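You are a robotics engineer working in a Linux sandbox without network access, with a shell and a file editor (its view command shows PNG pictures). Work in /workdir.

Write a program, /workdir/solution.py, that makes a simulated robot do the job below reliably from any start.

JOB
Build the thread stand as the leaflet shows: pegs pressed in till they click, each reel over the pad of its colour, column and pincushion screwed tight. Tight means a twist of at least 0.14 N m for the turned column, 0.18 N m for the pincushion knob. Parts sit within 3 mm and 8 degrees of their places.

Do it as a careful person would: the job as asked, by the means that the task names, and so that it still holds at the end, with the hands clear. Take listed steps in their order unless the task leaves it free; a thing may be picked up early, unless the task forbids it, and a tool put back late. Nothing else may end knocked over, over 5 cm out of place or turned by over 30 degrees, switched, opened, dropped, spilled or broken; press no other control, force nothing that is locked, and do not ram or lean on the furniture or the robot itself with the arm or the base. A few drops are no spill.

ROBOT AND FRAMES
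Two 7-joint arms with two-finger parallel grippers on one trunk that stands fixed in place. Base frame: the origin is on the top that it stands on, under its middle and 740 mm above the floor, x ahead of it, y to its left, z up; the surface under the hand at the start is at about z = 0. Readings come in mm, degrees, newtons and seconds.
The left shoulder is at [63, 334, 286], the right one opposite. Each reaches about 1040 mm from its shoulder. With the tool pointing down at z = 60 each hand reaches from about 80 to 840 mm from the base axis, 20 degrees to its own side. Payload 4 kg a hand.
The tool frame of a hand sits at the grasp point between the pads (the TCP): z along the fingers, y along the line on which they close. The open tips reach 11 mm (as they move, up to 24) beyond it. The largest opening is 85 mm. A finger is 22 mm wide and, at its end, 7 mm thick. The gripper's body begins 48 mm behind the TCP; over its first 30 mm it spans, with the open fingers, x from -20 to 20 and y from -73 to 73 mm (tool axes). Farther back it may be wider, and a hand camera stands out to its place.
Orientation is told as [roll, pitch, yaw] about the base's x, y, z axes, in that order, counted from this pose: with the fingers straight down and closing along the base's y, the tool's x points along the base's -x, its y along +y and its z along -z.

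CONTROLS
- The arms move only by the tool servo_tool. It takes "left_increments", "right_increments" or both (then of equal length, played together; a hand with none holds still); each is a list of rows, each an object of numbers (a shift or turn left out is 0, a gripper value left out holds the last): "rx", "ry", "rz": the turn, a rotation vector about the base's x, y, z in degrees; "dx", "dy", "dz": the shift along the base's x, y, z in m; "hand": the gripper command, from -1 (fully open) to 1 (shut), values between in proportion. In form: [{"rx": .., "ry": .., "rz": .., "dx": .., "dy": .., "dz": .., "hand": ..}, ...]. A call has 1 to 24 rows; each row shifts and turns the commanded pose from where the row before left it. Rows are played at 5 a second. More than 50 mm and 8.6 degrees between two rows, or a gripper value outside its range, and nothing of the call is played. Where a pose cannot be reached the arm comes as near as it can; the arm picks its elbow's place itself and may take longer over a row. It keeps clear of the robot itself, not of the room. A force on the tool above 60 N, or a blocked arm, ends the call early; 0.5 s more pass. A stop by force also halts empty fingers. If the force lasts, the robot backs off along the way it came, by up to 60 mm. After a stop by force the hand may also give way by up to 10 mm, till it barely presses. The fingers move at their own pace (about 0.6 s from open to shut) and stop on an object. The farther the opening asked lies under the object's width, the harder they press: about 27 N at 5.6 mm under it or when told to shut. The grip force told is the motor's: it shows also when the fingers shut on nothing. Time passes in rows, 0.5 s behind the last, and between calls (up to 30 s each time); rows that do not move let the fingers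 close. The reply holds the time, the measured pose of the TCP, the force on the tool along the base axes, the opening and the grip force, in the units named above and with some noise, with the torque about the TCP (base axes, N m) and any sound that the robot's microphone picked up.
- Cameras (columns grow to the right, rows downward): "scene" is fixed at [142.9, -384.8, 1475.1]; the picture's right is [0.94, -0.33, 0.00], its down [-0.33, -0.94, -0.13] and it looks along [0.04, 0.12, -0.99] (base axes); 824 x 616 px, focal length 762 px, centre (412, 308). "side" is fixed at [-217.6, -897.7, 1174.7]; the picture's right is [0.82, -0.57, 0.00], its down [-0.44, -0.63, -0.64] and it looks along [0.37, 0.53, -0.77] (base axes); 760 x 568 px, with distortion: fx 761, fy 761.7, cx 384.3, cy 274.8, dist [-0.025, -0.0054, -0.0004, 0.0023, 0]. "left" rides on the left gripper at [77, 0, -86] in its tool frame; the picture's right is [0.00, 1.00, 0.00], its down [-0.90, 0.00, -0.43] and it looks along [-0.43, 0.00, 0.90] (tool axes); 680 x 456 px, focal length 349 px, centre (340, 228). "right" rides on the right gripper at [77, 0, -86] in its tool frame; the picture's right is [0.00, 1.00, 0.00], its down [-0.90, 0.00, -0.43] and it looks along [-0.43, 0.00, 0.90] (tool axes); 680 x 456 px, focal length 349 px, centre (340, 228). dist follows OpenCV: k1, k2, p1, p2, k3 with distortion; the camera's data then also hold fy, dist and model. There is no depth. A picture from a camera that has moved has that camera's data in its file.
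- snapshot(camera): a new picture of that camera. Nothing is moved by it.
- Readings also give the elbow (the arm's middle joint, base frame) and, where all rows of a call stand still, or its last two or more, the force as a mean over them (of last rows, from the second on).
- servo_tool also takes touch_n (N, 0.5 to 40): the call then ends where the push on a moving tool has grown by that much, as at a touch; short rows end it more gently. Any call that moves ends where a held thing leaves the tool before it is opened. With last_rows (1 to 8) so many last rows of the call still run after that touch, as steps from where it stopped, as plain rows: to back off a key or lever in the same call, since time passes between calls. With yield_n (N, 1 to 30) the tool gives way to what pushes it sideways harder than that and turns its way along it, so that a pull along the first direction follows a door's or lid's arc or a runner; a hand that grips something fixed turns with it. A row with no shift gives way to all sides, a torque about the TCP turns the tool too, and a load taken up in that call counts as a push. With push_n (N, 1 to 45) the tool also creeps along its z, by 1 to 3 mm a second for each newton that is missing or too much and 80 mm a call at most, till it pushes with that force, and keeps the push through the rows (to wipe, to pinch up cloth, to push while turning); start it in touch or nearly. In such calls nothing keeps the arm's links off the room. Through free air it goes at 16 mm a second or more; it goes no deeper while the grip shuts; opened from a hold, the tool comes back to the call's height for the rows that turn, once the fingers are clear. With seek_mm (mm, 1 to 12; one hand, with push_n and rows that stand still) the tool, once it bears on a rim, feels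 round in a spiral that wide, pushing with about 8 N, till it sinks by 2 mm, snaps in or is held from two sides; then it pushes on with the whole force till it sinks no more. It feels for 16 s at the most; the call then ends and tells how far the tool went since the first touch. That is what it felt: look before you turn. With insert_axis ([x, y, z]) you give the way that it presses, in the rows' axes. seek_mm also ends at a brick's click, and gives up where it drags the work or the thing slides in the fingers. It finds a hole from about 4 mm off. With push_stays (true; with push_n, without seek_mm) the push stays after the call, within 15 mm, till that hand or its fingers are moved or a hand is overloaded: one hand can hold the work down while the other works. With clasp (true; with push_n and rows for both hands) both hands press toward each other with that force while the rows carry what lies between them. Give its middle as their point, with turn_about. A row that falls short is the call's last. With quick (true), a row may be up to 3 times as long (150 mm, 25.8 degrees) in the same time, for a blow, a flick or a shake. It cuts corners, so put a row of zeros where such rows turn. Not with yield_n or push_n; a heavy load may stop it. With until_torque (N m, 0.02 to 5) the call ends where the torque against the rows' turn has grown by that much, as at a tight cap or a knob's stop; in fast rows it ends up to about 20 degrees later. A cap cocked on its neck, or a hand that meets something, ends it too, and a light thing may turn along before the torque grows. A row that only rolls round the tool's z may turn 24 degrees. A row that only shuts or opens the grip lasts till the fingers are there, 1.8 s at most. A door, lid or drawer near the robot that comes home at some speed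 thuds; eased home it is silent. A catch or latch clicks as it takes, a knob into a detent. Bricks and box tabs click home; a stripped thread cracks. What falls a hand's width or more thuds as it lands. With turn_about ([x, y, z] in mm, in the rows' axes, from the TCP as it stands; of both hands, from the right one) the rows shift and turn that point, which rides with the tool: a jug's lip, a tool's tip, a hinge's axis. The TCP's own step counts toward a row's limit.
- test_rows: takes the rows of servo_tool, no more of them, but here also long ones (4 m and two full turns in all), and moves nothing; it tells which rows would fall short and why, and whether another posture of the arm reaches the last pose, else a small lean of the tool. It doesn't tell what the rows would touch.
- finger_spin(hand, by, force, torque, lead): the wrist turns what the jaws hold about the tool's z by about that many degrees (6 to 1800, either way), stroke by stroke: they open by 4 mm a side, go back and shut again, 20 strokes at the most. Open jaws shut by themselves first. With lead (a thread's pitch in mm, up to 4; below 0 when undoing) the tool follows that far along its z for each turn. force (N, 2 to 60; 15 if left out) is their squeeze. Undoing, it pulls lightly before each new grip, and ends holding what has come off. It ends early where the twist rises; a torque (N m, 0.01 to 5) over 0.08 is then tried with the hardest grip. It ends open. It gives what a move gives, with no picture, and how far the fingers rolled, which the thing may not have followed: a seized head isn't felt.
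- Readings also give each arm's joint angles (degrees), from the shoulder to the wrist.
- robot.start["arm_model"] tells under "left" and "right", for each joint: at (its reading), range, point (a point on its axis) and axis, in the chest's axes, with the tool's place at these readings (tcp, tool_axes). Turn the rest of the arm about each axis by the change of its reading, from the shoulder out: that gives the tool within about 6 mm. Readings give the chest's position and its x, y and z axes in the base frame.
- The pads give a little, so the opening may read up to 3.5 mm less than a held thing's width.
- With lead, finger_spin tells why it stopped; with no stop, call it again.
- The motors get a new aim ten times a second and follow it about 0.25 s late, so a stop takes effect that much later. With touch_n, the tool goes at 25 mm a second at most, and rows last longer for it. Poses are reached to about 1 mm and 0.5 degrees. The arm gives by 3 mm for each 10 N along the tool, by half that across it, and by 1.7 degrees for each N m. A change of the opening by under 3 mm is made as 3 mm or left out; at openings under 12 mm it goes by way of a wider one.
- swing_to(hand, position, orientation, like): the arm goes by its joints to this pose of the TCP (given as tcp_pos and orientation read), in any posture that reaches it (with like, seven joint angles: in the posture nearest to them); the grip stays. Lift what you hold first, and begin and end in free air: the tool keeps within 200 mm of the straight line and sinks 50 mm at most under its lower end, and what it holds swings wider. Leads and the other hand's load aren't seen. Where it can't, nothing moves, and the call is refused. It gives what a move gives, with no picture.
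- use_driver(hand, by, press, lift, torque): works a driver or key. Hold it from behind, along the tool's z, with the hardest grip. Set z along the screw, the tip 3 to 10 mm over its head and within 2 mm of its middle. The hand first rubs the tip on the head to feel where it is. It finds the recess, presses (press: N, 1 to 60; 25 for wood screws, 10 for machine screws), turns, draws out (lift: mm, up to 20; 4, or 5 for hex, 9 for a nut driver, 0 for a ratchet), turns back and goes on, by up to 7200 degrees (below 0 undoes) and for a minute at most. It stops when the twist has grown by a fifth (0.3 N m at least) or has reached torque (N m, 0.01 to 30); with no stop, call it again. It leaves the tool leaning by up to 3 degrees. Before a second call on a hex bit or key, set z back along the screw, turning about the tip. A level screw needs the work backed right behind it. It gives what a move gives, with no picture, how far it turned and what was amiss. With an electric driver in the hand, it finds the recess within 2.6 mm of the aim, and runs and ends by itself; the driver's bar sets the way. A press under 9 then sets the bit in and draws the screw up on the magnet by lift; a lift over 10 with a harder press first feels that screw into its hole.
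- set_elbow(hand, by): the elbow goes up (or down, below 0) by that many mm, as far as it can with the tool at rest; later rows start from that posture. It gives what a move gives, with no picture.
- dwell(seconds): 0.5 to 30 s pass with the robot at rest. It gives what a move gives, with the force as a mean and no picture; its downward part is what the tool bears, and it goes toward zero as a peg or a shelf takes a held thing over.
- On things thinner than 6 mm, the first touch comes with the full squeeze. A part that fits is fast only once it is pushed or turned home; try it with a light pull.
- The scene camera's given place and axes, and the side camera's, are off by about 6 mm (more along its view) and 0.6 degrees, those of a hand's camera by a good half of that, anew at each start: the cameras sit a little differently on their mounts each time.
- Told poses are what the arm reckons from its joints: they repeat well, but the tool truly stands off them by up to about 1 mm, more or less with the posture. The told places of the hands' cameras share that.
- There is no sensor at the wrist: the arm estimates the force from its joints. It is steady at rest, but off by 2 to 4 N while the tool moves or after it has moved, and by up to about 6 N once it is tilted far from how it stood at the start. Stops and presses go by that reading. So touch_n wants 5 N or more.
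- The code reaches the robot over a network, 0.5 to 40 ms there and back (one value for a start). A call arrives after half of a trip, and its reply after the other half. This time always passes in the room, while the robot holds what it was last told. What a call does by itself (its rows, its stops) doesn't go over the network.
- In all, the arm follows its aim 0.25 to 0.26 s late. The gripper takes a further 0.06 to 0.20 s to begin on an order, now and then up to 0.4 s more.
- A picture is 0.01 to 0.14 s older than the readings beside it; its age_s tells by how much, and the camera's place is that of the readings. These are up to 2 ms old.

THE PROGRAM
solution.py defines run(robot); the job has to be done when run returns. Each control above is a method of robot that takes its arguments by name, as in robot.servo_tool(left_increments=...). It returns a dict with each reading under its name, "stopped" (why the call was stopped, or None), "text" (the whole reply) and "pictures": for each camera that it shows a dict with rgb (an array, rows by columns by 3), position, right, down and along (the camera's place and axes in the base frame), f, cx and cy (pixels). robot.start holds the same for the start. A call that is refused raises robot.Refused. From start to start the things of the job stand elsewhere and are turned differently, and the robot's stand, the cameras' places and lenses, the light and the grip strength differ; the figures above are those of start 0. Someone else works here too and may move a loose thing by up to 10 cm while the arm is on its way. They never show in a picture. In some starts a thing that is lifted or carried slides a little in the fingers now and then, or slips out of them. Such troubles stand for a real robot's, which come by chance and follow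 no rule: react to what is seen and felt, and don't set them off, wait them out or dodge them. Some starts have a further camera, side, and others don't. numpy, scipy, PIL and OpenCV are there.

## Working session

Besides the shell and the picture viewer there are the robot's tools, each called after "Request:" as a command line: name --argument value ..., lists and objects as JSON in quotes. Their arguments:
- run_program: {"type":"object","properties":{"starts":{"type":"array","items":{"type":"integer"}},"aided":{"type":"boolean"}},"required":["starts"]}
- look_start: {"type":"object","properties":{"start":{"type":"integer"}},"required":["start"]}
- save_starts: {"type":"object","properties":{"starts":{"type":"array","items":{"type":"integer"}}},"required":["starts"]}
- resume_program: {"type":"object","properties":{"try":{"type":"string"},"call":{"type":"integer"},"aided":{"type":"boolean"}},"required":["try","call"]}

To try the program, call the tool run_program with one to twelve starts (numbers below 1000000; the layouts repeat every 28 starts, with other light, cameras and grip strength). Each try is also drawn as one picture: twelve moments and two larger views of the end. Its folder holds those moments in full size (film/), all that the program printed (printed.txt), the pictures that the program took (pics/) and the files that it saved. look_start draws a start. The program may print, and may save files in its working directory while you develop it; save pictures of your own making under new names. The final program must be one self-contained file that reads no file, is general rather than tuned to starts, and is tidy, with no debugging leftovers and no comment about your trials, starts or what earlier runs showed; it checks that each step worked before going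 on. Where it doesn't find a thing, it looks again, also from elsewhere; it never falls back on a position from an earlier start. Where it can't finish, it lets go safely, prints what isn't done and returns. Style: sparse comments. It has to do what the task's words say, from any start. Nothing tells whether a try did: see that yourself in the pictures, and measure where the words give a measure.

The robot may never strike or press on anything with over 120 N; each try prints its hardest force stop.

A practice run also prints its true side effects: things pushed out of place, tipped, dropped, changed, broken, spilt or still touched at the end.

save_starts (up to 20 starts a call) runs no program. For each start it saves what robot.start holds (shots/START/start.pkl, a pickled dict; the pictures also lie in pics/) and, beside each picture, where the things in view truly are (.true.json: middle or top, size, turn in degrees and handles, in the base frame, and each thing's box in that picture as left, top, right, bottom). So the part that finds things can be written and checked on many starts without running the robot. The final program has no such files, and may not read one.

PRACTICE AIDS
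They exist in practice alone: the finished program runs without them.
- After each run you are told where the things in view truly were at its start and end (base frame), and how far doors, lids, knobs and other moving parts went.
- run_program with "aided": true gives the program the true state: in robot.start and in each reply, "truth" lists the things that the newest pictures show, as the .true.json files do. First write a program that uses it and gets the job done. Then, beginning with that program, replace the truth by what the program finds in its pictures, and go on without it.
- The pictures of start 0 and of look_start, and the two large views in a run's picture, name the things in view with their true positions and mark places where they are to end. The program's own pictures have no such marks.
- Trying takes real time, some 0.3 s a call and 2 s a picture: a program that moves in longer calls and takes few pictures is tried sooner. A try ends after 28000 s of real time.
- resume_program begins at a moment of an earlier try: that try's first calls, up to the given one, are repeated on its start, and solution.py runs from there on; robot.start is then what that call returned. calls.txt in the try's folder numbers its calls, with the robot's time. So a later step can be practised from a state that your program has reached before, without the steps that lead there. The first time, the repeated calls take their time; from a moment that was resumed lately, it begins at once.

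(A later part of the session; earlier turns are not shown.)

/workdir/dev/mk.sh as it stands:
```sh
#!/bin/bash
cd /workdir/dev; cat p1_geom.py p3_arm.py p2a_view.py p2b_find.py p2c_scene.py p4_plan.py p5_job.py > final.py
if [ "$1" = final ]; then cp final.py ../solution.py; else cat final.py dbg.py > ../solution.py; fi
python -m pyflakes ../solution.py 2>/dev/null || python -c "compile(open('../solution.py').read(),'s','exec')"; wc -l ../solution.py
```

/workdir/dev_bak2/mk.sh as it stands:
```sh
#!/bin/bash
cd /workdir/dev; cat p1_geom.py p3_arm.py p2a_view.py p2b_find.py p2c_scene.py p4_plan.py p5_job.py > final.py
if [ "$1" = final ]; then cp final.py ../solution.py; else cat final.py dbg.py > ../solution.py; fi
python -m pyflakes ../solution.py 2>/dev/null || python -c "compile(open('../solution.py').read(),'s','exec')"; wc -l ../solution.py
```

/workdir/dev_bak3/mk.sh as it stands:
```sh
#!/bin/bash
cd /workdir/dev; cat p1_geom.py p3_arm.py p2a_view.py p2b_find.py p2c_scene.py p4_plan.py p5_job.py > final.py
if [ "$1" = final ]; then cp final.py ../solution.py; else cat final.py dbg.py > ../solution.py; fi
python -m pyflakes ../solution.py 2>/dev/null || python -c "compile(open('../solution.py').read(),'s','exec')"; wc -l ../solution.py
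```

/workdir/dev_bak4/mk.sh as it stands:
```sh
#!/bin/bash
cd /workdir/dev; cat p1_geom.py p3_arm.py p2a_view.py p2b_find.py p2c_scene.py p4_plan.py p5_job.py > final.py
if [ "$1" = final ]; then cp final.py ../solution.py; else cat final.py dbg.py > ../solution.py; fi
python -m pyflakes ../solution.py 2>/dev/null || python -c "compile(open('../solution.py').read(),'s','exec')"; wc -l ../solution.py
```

```bash
cd /workdir; cat dev/p5_job.py | head -330
```

```text
# ---------------------------------------------------------------- the job

INNER_STATIONS = ((360, 280, 0), (305, 280, 0), (360, 90, -15), (230, 90, -15))
OUTER_STATIONS = ((340, 500, 15), (200, 560, 10))
SURVEY_CHANGES = ((0, 0, 310, 0), (-25, -45, 265, 25), (-10, -20, 270, -25))
TIGHT_LEANS, SKEWS = (30, 37, 41, 45, 60, 75, 90, 120), (0, -18, 18, -34, 34)
TOUCH = 7.0
SETBACKS = 10


class Job:
    def __init__(self, robot):
        self.link, self.scene = Link(robot), Scene()
        self.arms = [Arm(self.link, name) for name in ('left', 'right')]
        self.eyes = {arm: Eye() for arm in self.arms}
        self.done, self.failed_grasps = [], set()
        self.surveys, self.setbacks, self.lost, self.last_seen = 0, 0, True, []

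    # ------------------------------------------------------------ moving and looking

    def other(self, arm):
        return self.arms[arm is self.arms[0]]

    def parking(self, arm):
        wall = self.scene.ground.left if arm.side > 0 else -self.scene.ground.right
        turn = arm.side * np.degrees(np.arcsin(np.clip((wall - abs(arm.shoulder[1]) - 110) / 385, -0.15, 0.8)))
        return upright(arm.shoulder * [1, 1, 0] + 280 * flat(turn) + UP * 270, turn)

    def room(self, arm, without=None, snug=False):
        other, things = self.other(arm), self.scene.things() + [Thing('plinth', PLINTH, post) for post in arm.posts if snug]
        return Room(arm, self.scene.ground, trunk(self.arms, snug) + other.body(self.parking(other)), things, without)

    def park(self, arm):
        if not arm.parked:
            opening = None if arm.held else 14.0
            arm.travel(self.route(arm, self.parking(arm), opening) or arm.arc(arm.aim, self.parking(arm)), opening)
            arm.straighten()
            arm.parked = True

    def route(self, arm, pose, opening=None):
        width = arm.held.shape.width if arm.held else max(arm.opening, opening or 0)
        return self.room(arm).route(arm.aim, pose, width, arm.held)

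    def go(self, arm, pose, opening=None, onward=()):
        """Travels to the pose, if there is a free way there and the arm can follow it and the onward poses."""
        self.park(self.other(arm))
        arm.straighten()
        poses = self.route(arm, pose, opening)
        if poses is None or not arm.can_follow(poses + list(onward)):
            return False
        arm.travel(poses, opening)
        return True

    def look(self, arm):
        picture = self.link.call('snapshot', camera=arm.name)['pictures'][arm.name]
        bodies = trunk(self.arms) + self.other(arm).body() + [thing.cloud() for thing in self.load(arm)]
        return View(picture, self.eyes[arm], arm.pose, float(arm.read('width')), bodies)

    @staticmethod
    def load(arm):
        return [arm.held.carried(arm.pose)] if arm.held else []

    def unfold(self):
        """Brings both hands before their shoulders, the outer one first."""
        for arm in sorted(self.arms, key=lambda arm: -arm.side * arm.pose[0][1]):
            rest = upright([360, 280 * arm.side, 310], 0)
            p, R = arm.aim
            arm.follow(arm.line(arm.aim, (np.array([min(p[0], 370), p[1], 310]), R)))
            turn = heading(rest[0] - arm.shoulder) - heading(arm.aim[0] - arm.shoulder)
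            arm.follow(arm.arc(arm.aim, (rest[0], about(UP, turn) @ R)))
            arm.swing(rest)

    def sweep(self, arm, stations, pitch=0.0):
        dx, dy, height, roll = SURVEY_CHANGES[self.surveys % len(SURVEY_CHANGES)]
        views = []
        for x, y, turn in stations:
            p, R = upright([x + dx, arm.side * (y + dy), height], arm.side * turn + roll)
            pose = p, about(SIDEWAYS, -pitch) @ R
            if np.isfinite(arm.strain(*pose)):
                arm.straighten()
                if self.scene.foot and arm.aim[0][2] < 250:
                    arm.travel(self.route(arm, pose) or arm.arc(arm.aim, pose))
                arm.travel(arm.arc(arm.aim, pose), None if arm.held else JAW_SPAN)
                views.append(self.look(arm))
                note_tints(views[-1])
        return views

    def look_round(self, arm, point):
        """Close views of a place, with the hand turned three ways."""
        views, outward = [], heading(point - arm.shoulder)
        for roll, height in ((0, 230), (-75, 170), (75, 155)):
            for out, lift in itertools.product((10, 45, 80, -50), (0, 70)):
                pose = upright(point * [1, 1, 0] + out * flat(outward) + UP * (height + lift), outward + roll)
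                if np.isfinite(arm.strain(*pose)) and self.go(arm, pose, None if arm.held else JAW_SPAN):
                    views.append(self.look(arm))
                    break
        return views

    def survey(self):
        """Looks over the whole table and finds the foot and every part that is still loose."""
        scene, views = self.scene, []
        for arm in sorted(self.arms, key=lambda arm: (arm.parked, arm.side * arm.pose[0][1])):
            views += self.sweep(arm, INNER_STATIONS[::-1])
        scene.ground = Ground(views, scene.ground)
        for arm, wall in zip(self.arms, (scene.ground.left, -scene.ground.right)):
            try:
                if self.surveys:
                    views += self.sweep(arm, [(scene.ground.far, y, 0) for y in (170, np.clip(wall - 170, 280, 560))], pitch=25.0)
                views += self.sweep(arm, [(x, min(y, wall - 140), turn) for x, y, turn in OUTER_STATIONS if wall > 560])
            except Stopped:
                scene.ground.felt[arm.side > 0] = arm.pose[0][1] + 60 * arm.side
                raise
        scene.ground = Ground(views, scene.ground)
        self.surveys += 1
        if not scene.find_foot(views):
            raise Trouble('the foot is not to be seen')
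        for arm in self.arms:
            if not self.eyes[arm].trim.any():
                self.calibrate(arm)
        scene.ground.fit_boards(views)
        self.find_parts(views)
        self.lost = False

    def find_parts(self, views):
        """Finds the loose parts, and looks closer where those needed next are doubtful or may be hidden."""
        scene, visited = self.scene, []
        wanted = [step.name for step in STEPS if step not in scene.mounted]
        for arm in self.arms:
            if arm.held:
                wanted.remove(arm.held.name)
        needed = [name for name in wanted if name in [step.name for step in scene.open_steps()]]
        for _ in range(3):
            found = [sighting for sighting in scene.find_parts(views, wanted) if sighting.part.name in needed]
            places = [sighting.part.middle for sighting in found if not sighting.clear and sighting.support < 0.78]
            if len(found) < len(needed):
                places += [scene.foot.base, *self.last_seen]
            count = len(views)
            for place in places:
                if all(gap(place, earlier) > 70 for earlier in visited):
                    visited.append(place)
                    arms = sorted(self.arms, key=lambda arm: abs(gap(place, arm.shoulder) - 430))
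                    views += self.look_round(arms[0], place) or self.look_round(arms[1], place)
            if len(views) == count:
                break
        scene.adopt()

    def calibrate(self, arm):
        """Learns how the hand's camera sits, from close views of the foot."""
        views, eye = self.look_round(arm, self.scene.foot.base), self.eyes[arm]
        for slack in (7.0, 2.0):
            foot, support, trim = self.scene.fitted_foot(self.scene.foot, views, slack=slack, trimmed=True)
            if len(views) < 2 or support < 0.5:
                eye.trim = np.zeros(6)
                raise Trouble(f'the {arm.name} camera could not be checked on the foot')
            self.scene.foot, eye.trim = foot, eye.trim + trim

    # ------------------------------------------------------------ picking up

    def free_spots(self, thing, most=10):
        """Free places on the table, spread out, the nearest to the thing first."""
        spots = self.scene.ground.spots()
        for other in self.scene.things(thing):
            spots = spots[gap(spots, other.middle) > other.shape.radius + 70]
        chosen = []
        for spot in spots[np.argsort(gap(spots, thing.middle))]:
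            if all(gap(spot, other) > 70 for other in chosen) and min(gap(spot, arm.shoulder) for arm in self.arms) > 280:
                chosen.append(spot)
        return chosen[:most]

    def resting_places(self, thing, spots, drop=3.0):
        """The thing upright on each spot, and lying just over it in each direction."""
        stood = [thing.at(spot, UP) for spot in spots if thing.shape is not PEG]
        laid = [lying(thing.name, thing.shape, turn) for turn in np.arange(0, 360, 45.0) if thing.shape.lies]
        return stood, [part.at(part.base + spot + UP * drop) for spot in spots for part in laid]

    def plans(self, step, thing):
        """Grasps with their targets: None for the stand, else a place from which the part can be taken better."""
        rooms = [self.room(arm, thing) for arm in self.arms]
        shape = thing.shape

        def leans(thing):
            return (30, 45, 60) if thing.tilt > 50 and shape.lies else shape.leans

        def grasps(thing):
            return [room.side_grasps(thing, leans(thing), shape.seats[:1]) for room in rooms]

        def transfers(grasps, thing, targets):
            found = [(cost + 0.5 * grasp.arm.parked, grasp, target)
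                     for room, free in zip(rooms, grasps) for cost, grasp, target in room.transfers(free, thing, targets)]
            return [entry[1:] for entry in sorted(found, key=lambda entry: entry[0])]

        def direct(grasps, thing):
            found = [] if step.twist and thing.tilt > 50 else transfers(grasps, thing, [step.on(self.scene.foot, step.rest)])
            return [(grasp, None) for grasp, _ in found]

        usual = grasps(thing)
        yield from direct(usual, thing)
        stood, laid = self.resting_places(thing, self.free_spots(thing))
        stood = [place for place in stood if direct(grasps(place), place)]
        yield from transfers(usual, thing, stood)
        snug = [self.room(arm, thing, snug=True) for arm in self.arms]
        if thing.tilt > 50:
            tight = [room.side_grasps(thing, TIGHT_LEANS, shape.seats, SKEWS) + room.end_grasps(thing) for room in snug]
        else:
            tight = [room.side_grasps(thing, shape.leans, shape.seats, (0, 7.5)) for room in snug]
        yield from transfers(tight, thing, stood) + direct(tight, thing)
        for place in laid if any(tight) else []:
            then = grasps(place)
            if direct(then, place) or transfers(then, place, stood):
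                yield from transfers(tight, thing, [place])

    def clearings(self, thing, stuck):
        """Grasps with targets that take a standing part away from one that cannot be reached."""
        stood, _ = self.resting_places(thing, [spot for spot in self.free_spots(thing, 16) if gap(spot, stuck.middle) > 170])
        for room in (self.room(arm, thing) for arm in self.arms):
            grasps = room.side_grasps(thing, thing.shape.leans, thing.shape.seats[:1])
            yield from (entry[1:] for entry in room.transfers(grasps, thing, stood))

    def options(self, step):
        """Parts with grasps and targets: the step's own, then those that stand in their way."""
        scene = self.scene
        parts = [part for part in scene.loose if part[0].name == step.name]
        for part in sorted(parts, key=lambda part: (not scene.on_foot(part[0]), part[0].tilt > 50, gap(part[0].base, scene.foot.base))):
            yield from ((part, *plan) for plan in self.plans(step, part[0]))
        for stuck, *_ in parts:
            for part in sorted(scene.loose, key=lambda part: gap(part[0].middle, stuck.middle)):
                if part not in parts and part[0].tilt < 20 and gap(part[0].middle, stuck.middle) < 130:
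                    yield from ((part, *plan) for plan in self.clearings(part[0], stuck))
        self.lost = True
        raise Trouble(f'the {step.name} is ' + ('out of reach' if parts else 'not to be seen'))

    def fetch(self, step):
        """Picks up the step's part in a way that lets it be fitted."""
        for _ in range(6):
            arm, target = self.pick_up(step)
            if target is None:
                return arm
            if not self.put_down(arm, target):
                self.put_aside(arm)
        raise Trouble(f'the {step.name} does not come to lie so that it can be fitted')

    def pick_up(self, step):
        for part, grasp, target in self.options(step):
            key = step, grasp.arm.name, grasp.flip, grasp.seat, grasp.spin, grasp.lean, grasp.skew, tuple(part[0].middle // 30)
            if key in self.failed_grasps:
                continue
            arm, pose = grasp.arm, grasp.pose(part[0], self.scene.ground)
            if arm.by_post(pose[0]) and abs(arm.opening - grasp.gape) > 3:
                # The arm judges its room beside the robot by the present opening.
                arm.jaws(grasp.gape)
            if self.go(arm, (pose[0] + arm.way(pose) * rise(part[0]), pose[1]), grasp.gape, [pose]):
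                self.last_seen = [part[0].middle]
                self.close_in(grasp, part)
                self.failed_grasps.add(key)
                self.take(grasp, part)
                self.failed_grasps.remove(key)
                return arm, target

    def close_in(self, grasp, part):
        """Looks at the part from just above its grasp, until the hand stands right."""
        arm, scene = grasp.arm, self.scene
        for _ in range(3):
            view, near = self.look(arm), [thing for thing in scene.near(part[0]) if thing not in part and thing.shape is not SOCKET]
            things, support = best_refit(part, view, near)
            if support < (0.6 if part[0].shape is PEG else 0.5) or likeness(things[:1], [view], scene.ground, near + things[1:])[0] < 0:
                self.lost = True
                raise Trouble(f'the {part[0].name} is not where it was')
            part[:] = [scene.ground.bearing(things[0])] + things[1:]
            pose = grasp.pose(part[0], scene.ground)
            hover = pose[0] + arm.way(pose) * rise(part[0]), pose[1]
            near_enough = np.linalg.norm(hover[0] - arm.aim[0]) < 4 and np.linalg.norm(rotvec(hover[1] @ arm.aim[1].T)) < 3
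            arm.travel(arm.line(arm.aim, hover))
            if near_enough:
                return

    def take(self, grasp, part):
        arm, thing, scene = grasp.arm, part[0], self.scene
        pose, hover = grasp.pose(thing, scene.ground), arm.aim
        self.lost = True
        if arm.follow(arm.line(arm.aim, pose), touch_n=TOUCH) and np.linalg.norm(arm.pose[0] - pose[0]) > 3:
            raise Trouble(f'the fingers met something on the way to the {thing.name}')
        arm.settle(pose, np.zeros(3), 0.5)
        if grasp.shape is PEG and thing.tilt > 50 and arm.follow(arm.line(arm.aim, arm.shifted(-UP * 3), step=0.5), touch_n=5.0):
            arm.follow([arm.shifted(UP * 0.8)])
        if not arm.grips(grasp.shape, arm.jaws(0.0)):
            raise Trouble(f'the fingers did not get hold of the {thing.name}')
        arm.held = grasp.hold(thing, arm.pose)
        scene.loose.remove(part)
        scene.sockets += part[1:]
        arm.travel(arm.line(arm.aim, arm.shifted(hover[0] - pose[0]), step=25.0))
        self.lost = False
        self.check_hold(arm)

    def check_hold(self, arm):
        if not arm.grips(arm.held.shape, arm.read('width')):
            name, arm.held, self.lost = arm.held.name, None, True
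            raise Trouble(f'the {name} slipped out of the fingers')

    # ------------------------------------------------------------ putting down

    def carry(self, arm, target, clearance):
        """Brings the held part over the target; returns the hand's spin about it."""
        for _, spin, pose in self.room(arm).placings(arm.held, target):
            if self.go(arm, (pose[0] + UP * clearance, pose[1]), onward=[pose]):
                self.check_hold(arm)
                return spin
        return None

    def let_go(self, arm):
        shape, arm.held = arm.held.shape, None
        arm.jaws(Grasp.opening(shape))
        arm.aim = arm.pose

    def withdraw(self, arm, height=70.0):
        arm.travel(arm.line(arm.aim, arm.shifted(arm.way(arm.aim) * height), step=25.0))

    def put_down(self, arm, target):
        """Sets the held part on a free place of the table, if there is a way there."""
        spin = self.carry(arm, target, 45.0)
        if spin is None:
            return False
        if arm.held.shape is arm.held.shape.plain:
            held, support = fit_held(arm.held, self.look(arm))
            arm.held = held if support > 0.5 else arm.held
        pose = set_down(arm.held, target, spin)
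        arm.travel(arm.line(arm.aim, (pose[0] + UP * 15, pose[1])))
        arm.follow(arm.line(arm.aim, (pose[0] - UP * 18, pose[1]), step=3.0), touch_n=5.0)
        self.check_hold(arm)
```

```bash
cd /workdir; cat dev/p5_job.py | tail -n +331
```

```text
        self.let_go(arm)
        self.scene.loose.append([target.at(target.base - UP * target.cloud()[:, 2].min())])
        self.withdraw(arm)
        return True

    def put_aside(self, arm):
        """Gets rid of the held part: on a free place if there is a way to one, else on what lies below it."""
        thing = self.load(arm)[0]
        thing.shape = thing.shape.plain
        for drop in (3.0, 9.0, 18.0):
            if any(self.put_down(arm, place) for place in sum(self.resting_places(thing, self.free_spots(thing), drop), [])):
                return
        arm.follow(arm.line(arm.aim, arm.shifted(-UP * thing.cloud()[:, 2].min()), step=5.0), touch_n=5.0)
        self.let_go(arm)
        self.lost = True
        self.withdraw(arm)

    # ------------------------------------------------------------ fitting

    def aim_at(self, arm, step, touched):
        """Finds the foot and the held part in one picture."""
        view = self.look(arm)
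        arm.held, support = fit_held(arm.held, view, touched)
        if support < 0.5:
            self.put_aside(arm)
            raise Trouble(f'the {step.name} lay askew in the fingers')
        if not self.scene.fit_foot(view, self.load(arm)):
            self.lost = True
            raise Trouble('the foot is not where it was')

    def mount(self, arm, step):
        """Lowers the held part into its place."""
        scene = self.scene
        spin = self.carry(arm, step.on(scene.foot, step.rest), step.entry - step.rest + 25)
        if spin is None:
            self.put_aside(arm)
            raise Trouble(f'there is no way to bring the {step.name} to the stand')

        def pose_at(height):
            return set_down(arm.held, step.on(scene.foot, height), spin)

        def height(held=None):
            return (held or arm.held).carried(arm.pose).base[2] - scene.foot.base[2]

        def lower(to, touch):
            return arm.follow(arm.line(arm.aim, arm.shifted(UP * (to - height())), step=4.0), touch_n=touch)

        def felt(held):
            """The hold, slid so that the part's end lies at the height of the entry."""
            return held.at(held.base + arm.pose[1].T @ UP * (step.entry - 0.7 - height(held)))

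        expected, entered = arm.held, max(step.entry - 6, step.rest + 2.5)
        self.aim_at(arm, step, False)
        if step.shape in (PEG, COLUMN, KNOB) and np.linalg.norm(arm.held.base - expected.base) > 2.5:
            # One picture cannot tell a slide from a tilt, so the part feels for its height beside the hole.
            p, R = pose_at(step.entry + 20)
            arm.travel(arm.line(arm.aim, (p + 9 * R[:, 1], R)))
            arm.held = felt(expected) if lower(step.entry - 22, TOUCH) else expected
            arm.travel(arm.line(arm.aim, pose_at(step.entry + 25)))
            self.check_hold(arm)
            self.aim_at(arm, step, True)
        for attempt in range(4):
            arm.travel(arm.line(arm.aim, pose_at(step.entry + 20)))
            if not lower(step.entry + 3.5, TOUCH):
                arm.settle(pose_at(step.entry + 3.5), arm.held.base)
                lower(step.rest - 3, TOUCH)
            self.check_hold(arm)
            if height() > entered and attempt >= 2 and step.shape is not KNOB:
                arm.follow([arm.aim] * 4, push_n=10.0, seek_mm=5.0, insert_axis=[0, 0, -1])
            for _ in range(2):
                if step.rest + 1.5 < height() < max(step.entry - 2.5, entered):
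                    lower(step.rest - 3, 2 * TOUCH)
            if height() < entered:
                scene.mounted[step] = step.rest
                return
            arm.held = felt(arm.held)
            arm.travel(arm.line(arm.aim, arm.shifted(UP * 25)))
            self.aim_at(arm, step, True)
        self.put_aside(arm)
        raise Trouble(f'the {step} does not go in')

    def press(self, arm, step, force):
        """Presses the part down with the shut fingers."""
        thing = step.on(self.scene.foot, self.scene.mounted[step])
        aside, outward = 0.0 if step.shape is PEG else 12.0, heading(thing.base - arm.shoulder)
        for turn in sorted(SPINS, key=lambda turn: abs(wrap(turn - outward))):
            pose = upright(thing.top + UP * (tip_reach(0.0) + 3) + aside * flat(turn), turn)
            if self.go(arm, (pose[0] + UP * 25, pose[1]), 0.0, [pose]):
                arm.travel(arm.line(arm.aim, pose))
                arm.settle(pose, np.zeros(3), 0.5)
                arm.follow(arm.line(arm.aim, arm.shifted(-UP * 14), step=2.0), touch_n=TOUCH)
                # Under load the hand creeps away from its shoulder, which would jam a peg.
                arm.follow(arm.line(arm.aim, arm.shifted(-flat(outward) * force / 6), step=force / 72), push_n=force)
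                arm.follow([arm.shifted(UP * 25)] * 2)
                arm.aim = arm.pose
                arm.travel(arm.line(arm.aim, (pose[0] + UP * 35, pose[1])), Grasp.opening(step.shape))
                return True
        return False

    def click(self, arm, step):
        """Pushes the peg home, first as it is held, then from above."""
        if arm.held:
            if not self.link.clicked:
                arm.follow(arm.line(arm.aim, arm.shifted(-UP * 8), step=2.0))
            self.let_go(arm)
            self.withdraw(arm)
        for force in (30.0, 44.0, 44.0):
            if not self.link.clicked:
                self.check_seat(arm, step)
                arm = next((arm for arm in (arm, self.other(arm)) if self.press(arm, step, force)), arm)
        if not self.link.clicked:
            del self.scene.mounted[step]
            self.lost = True
            raise Trouble(f'the {step} has not clicked')

    def regrip(self, arm, step):
        """Puts open fingers round the part, on its axis; returns the arm that could."""
        for arm in (arm, self.other(arm)):
            thing = step.on(self.scene.foot, self.scene.mounted[step])
            for turn in heading(thing.base - arm.shoulder) + np.array([0, 36, -36]):
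                seat = UP * (step.shape.seats[0] + tip_reach(step.shape.width) - 12)
                pose = upright(thing.base + seat, turn)
                if self.go(arm, (pose[0] + UP * 70, pose[1]), step.shape.width + 14, [pose]):
                    self.check_seat(arm, step)
                    pose = upright(step.on(self.scene.foot, self.scene.mounted[step]).base + seat, turn)
                    arm.travel(arm.line(arm.aim, (pose[0] + UP * 60, pose[1])))
                    if arm.follow(arm.line(arm.aim, pose), touch_n=TOUCH):
                        raise Trouble(f'the fingers met something on the way to the {step}')
                    arm.settle(pose, np.zeros(3))
                    return arm
        raise Trouble(f'the {step} cannot be reached from above')

    def screw(self, arm, step):
        """Turns the part until its twist is reached and it is seen to be down."""
        held = arm.held
        if held and (angle(held.axis, -UP) > 2 or abs(held.base[0]) > 1.2):
            self.let_go(arm)
            self.withdraw(arm)
        if not arm.held:
            arm = self.regrip(arm, step)
        arm.held, tight = None, False
        for _ in range(5):
            reply = arm.spin(by=720, lead=PITCH, torque=step.twist)
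            tight = 'torque asked for' in reply['text']
            if tight or arm.opening < 5:
                break
        self.withdraw(arm)
        arm.unwind()
        self.scene.mounted[step] = step.home
        self.check_seat(arm, step)
        if not tight or self.scene.mounted[step] != step.home:
            raise Trouble(f'the {step} is not screwed tight')

    def check_seat(self, arm, step):
        """Sees that the part sits in its place, and how high."""
        scene, view = self.scene, self.look(arm)
        if not scene.fit_foot(view, [step.on(scene.foot, scene.mounted[step])], without=step):
            self.lost = True
            raise Trouble('the foot is not where it was')
        thing, support = fit_height(step.on(scene.foot, step.home), view, scene.stand(without=step), step.entry - step.home)
        if support < 0.45:
            del scene.mounted[step]
            self.lost = True
            raise Trouble(f'the {step} is not in its place')
        height = thing.base[2] - scene.foot.base[2]
        scene.mounted[step] = step.home if height < step.home + 2.8 else height

    def install(self, step):
        scene = self.scene
        for arm in self.arms:
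            if arm.held and (arm.held.name != step.name or self.setbacks > 1):
                self.put_aside(arm)
        arm = next((arm for arm in self.arms if arm.held), None)
        if step not in scene.mounted:
            arm = arm or self.fetch(step)
            self.link.clicked = False
            self.mount(arm, step)
        elif arm is None:
            arm = self.view_stand(step)
        if step.shape is PEG:
            self.click(arm, step)
        elif step.twist:
            self.screw(arm, step)
        else:
            if arm.held:
                self.let_go(arm)
                self.withdraw(arm)
            self.check_seat(arm, step)
            if scene.mounted[step] != step.home:
                self.press(arm, step, 12.0)
                raise Trouble(f'the {step} is not down')

    def view_stand(self, step):
        """Brings a hand over the step's place."""
        top = step.on(self.scene.foot, step.home).top
        for arm in sorted(self.arms, key=lambda arm: arm.parked):
            if self.go(arm, upright(top + UP * 80, heading(top - arm.shoulder)), Grasp.opening(step.shape)):
                return arm
        raise Trouble('the stand cannot be reached')

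    # ------------------------------------------------------------ the whole

    def recover(self):
        """Brings the hands up into free air, as far as they reach."""
        for arm in self.arms:
            arm.aim = arm.pose
            if arm.held and not arm.grips(arm.held.shape, arm.read('width')):
                arm.held, self.lost = None, True
                self.last_seen.append(arm.aim[0])
            if arm.aim[0][2] < 220:
                if not arm.held and arm.read('grasp_force') > 5:
                    arm.jaws(min(float(arm.read('width')) + 12, JAW_SPAN))
                lifts = [arm.shifted(arm.way(arm.aim) * s) for s in np.linspace(0, min(220 - arm.aim[0][2], 110), 12)]
                top = next((pose for pose in lifts[::-1] if np.isfinite(arm.strain(*pose))), lifts[5])
                arm.follow(arm.line(arm.aim, top, step=25.0) + [top])
                arm.aim = arm.pose
            arm.unwind()

    def next_step(self, queue):
        """A step that is under way, else one whose part has come to lie on the foot, else the first."""
        held = [arm.held.name for arm in self.arms if arm.held]
        in_the_way = [part[0].name for part in self.scene.loose if self.scene.on_foot(part[0])]
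        return max(queue, key=lambda step: (step in self.scene.mounted, step.name in held, step.name in in_the_way))

    def build(self):
        self.unfold()
        for stage in STAGES:
            queue = list(stage)
            while queue:
                step = queue[0]
                try:
                    if self.lost:
                        self.survey()
                    step = self.next_step(queue)
                    self.install(step)
                    self.done.append(step)
                    self.surveys = self.setbacks = 0
                    queue.remove(step)
                except (Trouble, self.link.robot.Refused) as trouble:
                    print(f'Setback: {trouble}.')
                    self.recover()
                    self.setbacks += 1
                    if self.setbacks > SETBACKS:
                        raise GiveUp(f'the {step} could not be fitted')
                    queue.append(queue.pop(queue.index(step)))

    def finish(self):
        """Puts down what is still held and takes the hands away."""
        for arm in self.arms:
            try:
                if arm.held:
                    self.put_aside(arm)
                if self.scene.foot:
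                    self.park(arm)
            except (Trouble, GiveUp, self.link.robot.Refused) as trouble:
                print(f'While clearing the hands: {trouble}.')


def run(robot):
    job = Job(robot)
    try:
        job.build()
    except GiveUp as reason:
        print(f'Giving up: {reason}.')
    job.finish()
    left = [str(step) for step in STEPS if step not in job.done]
    print('Not done: ' + ', '.join(left) + '.' if left else 'The thread stand is built.')
```

Request:
run_program --starts '[388,387,366]' --aided true

```text
start 388: the program ran to its end; ended at 1497 s after 883 calls; force stops 0; side effects: none; picture: runs/042_start388/film.png
truly, at the start (base frame, mm): thread stand foot middle [236.0, 235.0, 18.0], turned 109.0 degrees; red cotton reel middle [255.0, 594.0, 31.0], turned 88.0 degrees; yellow cotton reel middle [114.0, 506.0, 31.0], turned -71.0 degrees; green cotton reel middle [191.0, 514.0, 31.0], turned 131.0 degrees; blue cotton reel middle [28.0, 440.0, 23.0], turned 83.0 degrees; white cotton reel middle [50.0, 599.0, 23.0], turned 96.0 degrees; pin dish middle [215.0, -108.0, 16.0], turned -90.0 degrees; wooden peg middle [125.0, 70.0, 42.0], turned -90.0 degrees; wooden peg middle [125.0, 20.0, 42.0], turned -90.0 degrees; wooden peg middle [125.0, -30.0, 42.0], turned -90.0 degrees; wooden peg middle [125.0, -80.0, 42.0], turned -90.0 degrees; wooden peg middle [125.0, -130.0, 42.0], turned -90.0 degrees; turned column middle [200.0, 70.0, 63.0], turned -90.0 degrees; pincushion knob middle [308.0, -121.0, 33.0], turned 76.0 degrees; thread stand board middle [230.0, -30.0, 12.0], turned -90.0 degrees; thread stand leaflet middle [478.0, 319.0, 133.0], turned -88.0 degrees
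truly, at the end (base frame, mm): thread stand foot middle [236.0, 235.0, 18.0], turned 109.0 degrees; red cotton reel middle [255.0, 594.0, 31.0], turned 88.0 degrees; yellow cotton reel middle [114.0, 506.0, 31.0], turned -71.0 degrees; green cotton reel middle [191.0, 514.0, 31.0], turned 131.0 degrees; blue cotton reel middle [28.0, 440.0, 23.0], turned 83.0 degrees; white cotton reel middle [50.0, 599.0, 23.0], turned 96.0 degrees; pin dish middle [215.0, -108.0, 16.0], turned -90.0 degrees; wooden peg middle [125.0, 70.0, 42.0], turned -90.0 degrees; wooden peg middle [300.0, 724.0, 4.0], turned -1.0 degrees; wooden peg middle [125.0, -30.0, 42.0], turned -90.0 degrees; wooden peg middle [290.0, 748.0, 10.0], turned 41.0 degrees; wooden peg middle [125.0, -130.0, 42.0], turned -90.0 degrees; turned column middle [146.0, 774.0, 55.0], turned -171.0 degrees; pincushion knob middle [221.0, 700.0, 25.0], turned -167.0 degrees; reel board middle [225.0, 516.0, 9.0], turned -91.0 degrees; thread stand leaflet middle [478.0, 319.0, 133.0], turned -88.0 degrees
far 362 walls -405 875 open [-405.   15.  550.  870.] full [-405.  -65.  630.  870.]
case 0 peg [456. 718.   0.] heading 9
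   seen [] 4
   setback the peg is not to be seen
   seen [] 4
   setback the peg is not to be seen
   seen [([491.0, 723.0, 10.0], 88)] 5
   -> fetched 232 s
no part
case 2 column [468. -92.   0.] heading 179
   seen [([401.0, 275.0, 13.0], 91)] 1
   setback the column is out of reach
   seen [([470.0, -91.0, 12.0], 89)] 1
   -> fetched 170 s
case 3 peg [421. 632.   0.] heading 149
   seen [] 4
   setback the peg is not to be seen
   seen [] 3
   setback the peg is not to be seen
   seen [([405.0, 659.0, 4.0], 90)] 5
   setback the fingers did not get hold of the peg
   seen [([413.0, 663.0, 7.0], 83)] 5
   setback the peg is not where it was
   seen [] 5
   setback the peg is not to be seen
   seen [] 5
   setback the peg is not to be seen
   -> FAILED 558 s
case 4 column [417. -75.   0.] heading -169
   seen [([419.0, -76.0, 12.0], 90)] 1
   setback the column is out of reach
   seen [([420.0, -76.0, 12.0], 90)] 1
   -> fetched 171 s
Not done: peg in the red pad, peg in the yellow pad, peg in the green pad, peg in the blue pad, peg in the white pad, red reel, yellow reel, green reel, blue reel, white reel, column, dish, knob.
sim 1497 s, real 1529 s

start 387: the program ran to its end; ended at 810 s after 461 calls; force stops 0; side effects: none; picture: runs/042_start387/film.png
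truly, at the start (base frame, mm): thread stand foot middle [226.0, 189.0, 18.0], turned -94.0 degrees; red cotton reel middle [298.0, 389.0, 31.0], turned -77.0 degrees; yellow cotton reel middle [159.0, 529.0, 31.0], turned -145.0 degrees; green cotton reel middle [290.0, 559.0, 31.0], turned 66.0 degrees; blue cotton reel middle [107.0, 431.0, 23.0], turned -69.0 degrees; white cotton reel middle [193.0, 475.0, 31.0], turned 13.0 degrees; pin dish middle [264.0, -238.0, 13.0], turned -38.0 degrees; wooden peg middle [175.0, 20.0, 42.0], turned -90.0 degrees; wooden peg middle [175.0, -30.0, 42.0], turned -90.0 degrees; wooden peg middle [175.0, -80.0, 42.0], turned -90.0 degrees; wooden peg middle [175.0, -130.0, 42.0], turned -90.0 degrees; wooden peg middle [175.0, -180.0, 42.0], turned -90.0 degrees; turned column middle [250.0, 20.0, 63.0], turned -90.0 degrees; pincushion knob middle [281.0, -111.0, 33.0], turned 107.0 degrees; thread stand leaflet middle [547.0, 100.0, 133.0], turned -90.0 degrees; thread stand board middle [280.0, -80.0, 12.0], turned -90.0 degrees
truly, at the end (base frame, mm): thread stand foot middle [226.0, 189.0, 18.0], turned -94.0 degrees; red cotton reel middle [298.0, 389.0, 31.0], turned -77.0 degrees; yellow cotton reel middle [159.0, 529.0, 31.0], turned -145.0 degrees; green cotton reel middle [290.0, 559.0, 31.0], turned 66.0 degrees; blue cotton reel middle [107.0, 431.0, 23.0], turned -69.0 degrees; white cotton reel middle [193.0, 475.0, 31.0], turned 13.0 degrees; pin dish middle [264.0, -238.0, 13.0], turned -39.0 degrees; wooden peg middle [175.0, 20.0, 42.0], turned -90.0 degrees; wooden peg middle [175.0, -30.0, 42.0], turned -90.0 degrees; wooden peg middle [343.0, 676.0, 4.0], turned 1.0 degrees; wooden peg middle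 [175.0, -130.0, 42.0], turned -90.0 degrees; wooden peg middle [175.0, -180.0, 42.0], turned -90.0 degrees; turned column middle [218.0, 699.0, 55.0], turned -70.0 degrees; pincushion knob middle [281.0, -111.0, 33.0], turned 107.0 degrees; reel board middle [280.0, 450.0, 9.0], turned -90.0 degrees; thread stand board middle [280.0, -80.0, 12.0], turned -90.0 degrees
far 425 walls -455 825 open [-455. -180.  345.  820.] full [-455. -260.  425.  820.]
case 0 peg [545. 704.   0.] heading -143
   seen [] 4
   setback the peg is not to be seen
   seen [([522.0, 679.0, 34.0], 7)] 5
   setback the peg is not where it was
   seen [([520.0, 683.0, 4.0], 90)] 5
   -> fetched 287 s
no part
not laid
no part
case 4 column [486. 463.   0.] heading 154
   seen [([487.0, 461.0, 13.0], 92)] 1
   setback the column is out of reach
   seen [] 0
   setback the column is not to be seen
   seen [([487.0, 462.0, 12.0], 90)] 1
   -> fetched 262 s
Not done: peg in the red pad, peg in the yellow pad, peg in the green pad, peg in the blue pad, peg in the white pad, red reel, yellow reel, green reel, blue reel, white reel, column, dish, knob.
sim 810 s, real 798 s

start 366: the program ran to its end; ended at 626 s after 369 calls; force stops 0; side effects: none; picture: runs/042_start366/film.png
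truly, at the start (base frame, mm): thread stand foot middle [292.0, -70.0, 18.0], turned 73.0 degrees; red cotton reel middle [359.0, 211.0, 31.0], turned -113.0 degrees; yellow cotton reel middle [160.0, 235.0, 23.0], turned 95.0 degrees; green cotton reel middle [377.0, 280.0, 31.0], turned 133.0 degrees; blue cotton reel middle [157.0, 174.0, 15.0], turned 78.0 degrees; white cotton reel middle [164.0, 298.0, 15.0], turned -95.0 degrees; pin dish middle [302.0, -451.0, 16.0], turned -89.0 degrees; wooden peg middle [225.0, -230.0, 42.0], turned -90.0 degrees; wooden peg middle [225.0, -280.0, 42.0], turned -90.0 degrees; wooden peg middle [225.0, -330.0, 42.0], turned -90.0 degrees; wooden peg middle [225.0, -380.0, 42.0], turned -90.0 degrees; wooden peg middle [225.0, -430.0, 42.0], turned -90.0 degrees; turned column middle [300.0, -230.0, 63.0], turned -90.0 degrees; pincushion knob middle [391.0, -220.0, 33.0], turned -128.0 degrees; thread stand leaflet middle [603.0, -21.0, 133.0], turned -84.0 degrees; thread stand board middle [330.0, -330.0, 12.0], turned -90.0 degrees
truly, at the end (base frame, mm): thread stand foot middle [292.0, -70.0, 18.0], turned 73.0 degrees; red cotton reel middle [359.0, 211.0, 31.0], turned -113.0 degrees; yellow cotton reel middle [160.0, 235.0, 23.0], turned 95.0 degrees; green cotton reel middle [377.0, 280.0, 31.0], turned 133.0 degrees; blue cotton reel middle [157.0, 174.0, 15.0], turned 78.0 degrees; white cotton reel middle [164.0, 298.0, 15.0], turned -95.0 degrees; pin dish middle [302.0, -451.0, 16.0], turned -89.0 degrees; wooden peg middle [225.0, -230.0, 42.0], turned -90.0 degrees; wooden peg middle [225.0, -280.0, 42.0], turned -90.0 degrees; wooden peg middle [225.0, -330.0, 42.0], turned -90.0 degrees; wooden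 peg middle [420.0, -524.0, 4.0], turned -45.0 degrees; wooden peg middle [225.0, -430.0, 42.0], turned -90.0 degrees; turned column middle [419.0, 473.0, 55.0], turned 130.0 degrees; pincushion knob middle [391.0, -220.0, 33.0], turned -128.0 degrees; thread stand board middle [330.0, -330.0, 12.0], turned -90.0 degrees; reel board middle [330.0, 200.0, 9.0], turned -90.0 degrees
far 480 walls -720 580 open [-720. -320.  215.  575.] full [-720. -400.  295.  575.]
case 0 peg [ 532. -434.    0.] heading 40
   seen [] 4
   setback the peg is not to be seen
   seen [([561.0, -411.0, 4.0], 89)] 5
   -> fetched 151 s
no part
not laid
no part
case 4 column [560. 327.   0.] heading 95
   seen [] 0
   setback the column is not to be seen
   seen [([562.0, 328.0, 12.0], 90)] 1
   -> fetched 196 s
Not done: peg in the red pad, peg in the yellow pad, peg in the green pad, peg in the blue pad, peg in the white pad, red reel, yellow reel, green reel, blue reel, white reel, column, dish, knob.
sim 626 s, real 623 s
```

```bash
cd /workdir; cat dev/ends.py; python dev/ends.py runs/042_start388 runs/042_start387 runs/042_start366; dev/mk.sh final; grep -n "LOG\|truth\|open(\|pickle" solution.py | head
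```

```text
import sys,glob,cv2,numpy as np
ims=[]
for d in sorted(sum((glob.glob(f'/workdir/runs/{r}_start*') for r in sys.argv[1:]),[])):
    fs=sorted(f for f in glob.glob(d+'/film/*.png')+glob.glob(d+'/film/*.jpg') if f.split('/')[-1][0].isdigit())
    pair=[cv2.resize(cv2.imread(f),(300,225),interpolation=cv2.INTER_AREA) for f in (fs[0],fs[-1])]
    cv2.putText(pair[0],d.split('start')[1],(5,20),0,0.7,(0,255,255),2); ims.append(np.hstack(pair))
while len(ims)%3: ims.append(0*ims[0])
cv2.imwrite('/workdir/my/ends.png',np.vstack([np.hstack(ims[i:i+3]) for i in range(0,len(ims),3)]))
2050 ../solution.pyTraceback (most recent call last):
  File "/workdir/dev/ends.py", line 8, in <module>
    cv2.imwrite('/workdir/my/ends.png',np.vstack([np.hstack(ims[i:i+3]) for i in range(0,len(ims),3)]))
                                       ~~~~~~~~~^^^^^^^^^^^^^^^^^^^^^^^^^^^^^^^^^^^^^^^^^^^^^^^^^^^^^^
    return _nx.concatenate(arrs, 0, dtype=dtype, casting=casting)
           ~~~~~~~~~~~~~~~^^^^^^^^^^^^^^^^^^^^^^^^^^^^^^^^^^^^^^^
ValueError: need at least one array to concatenate
```

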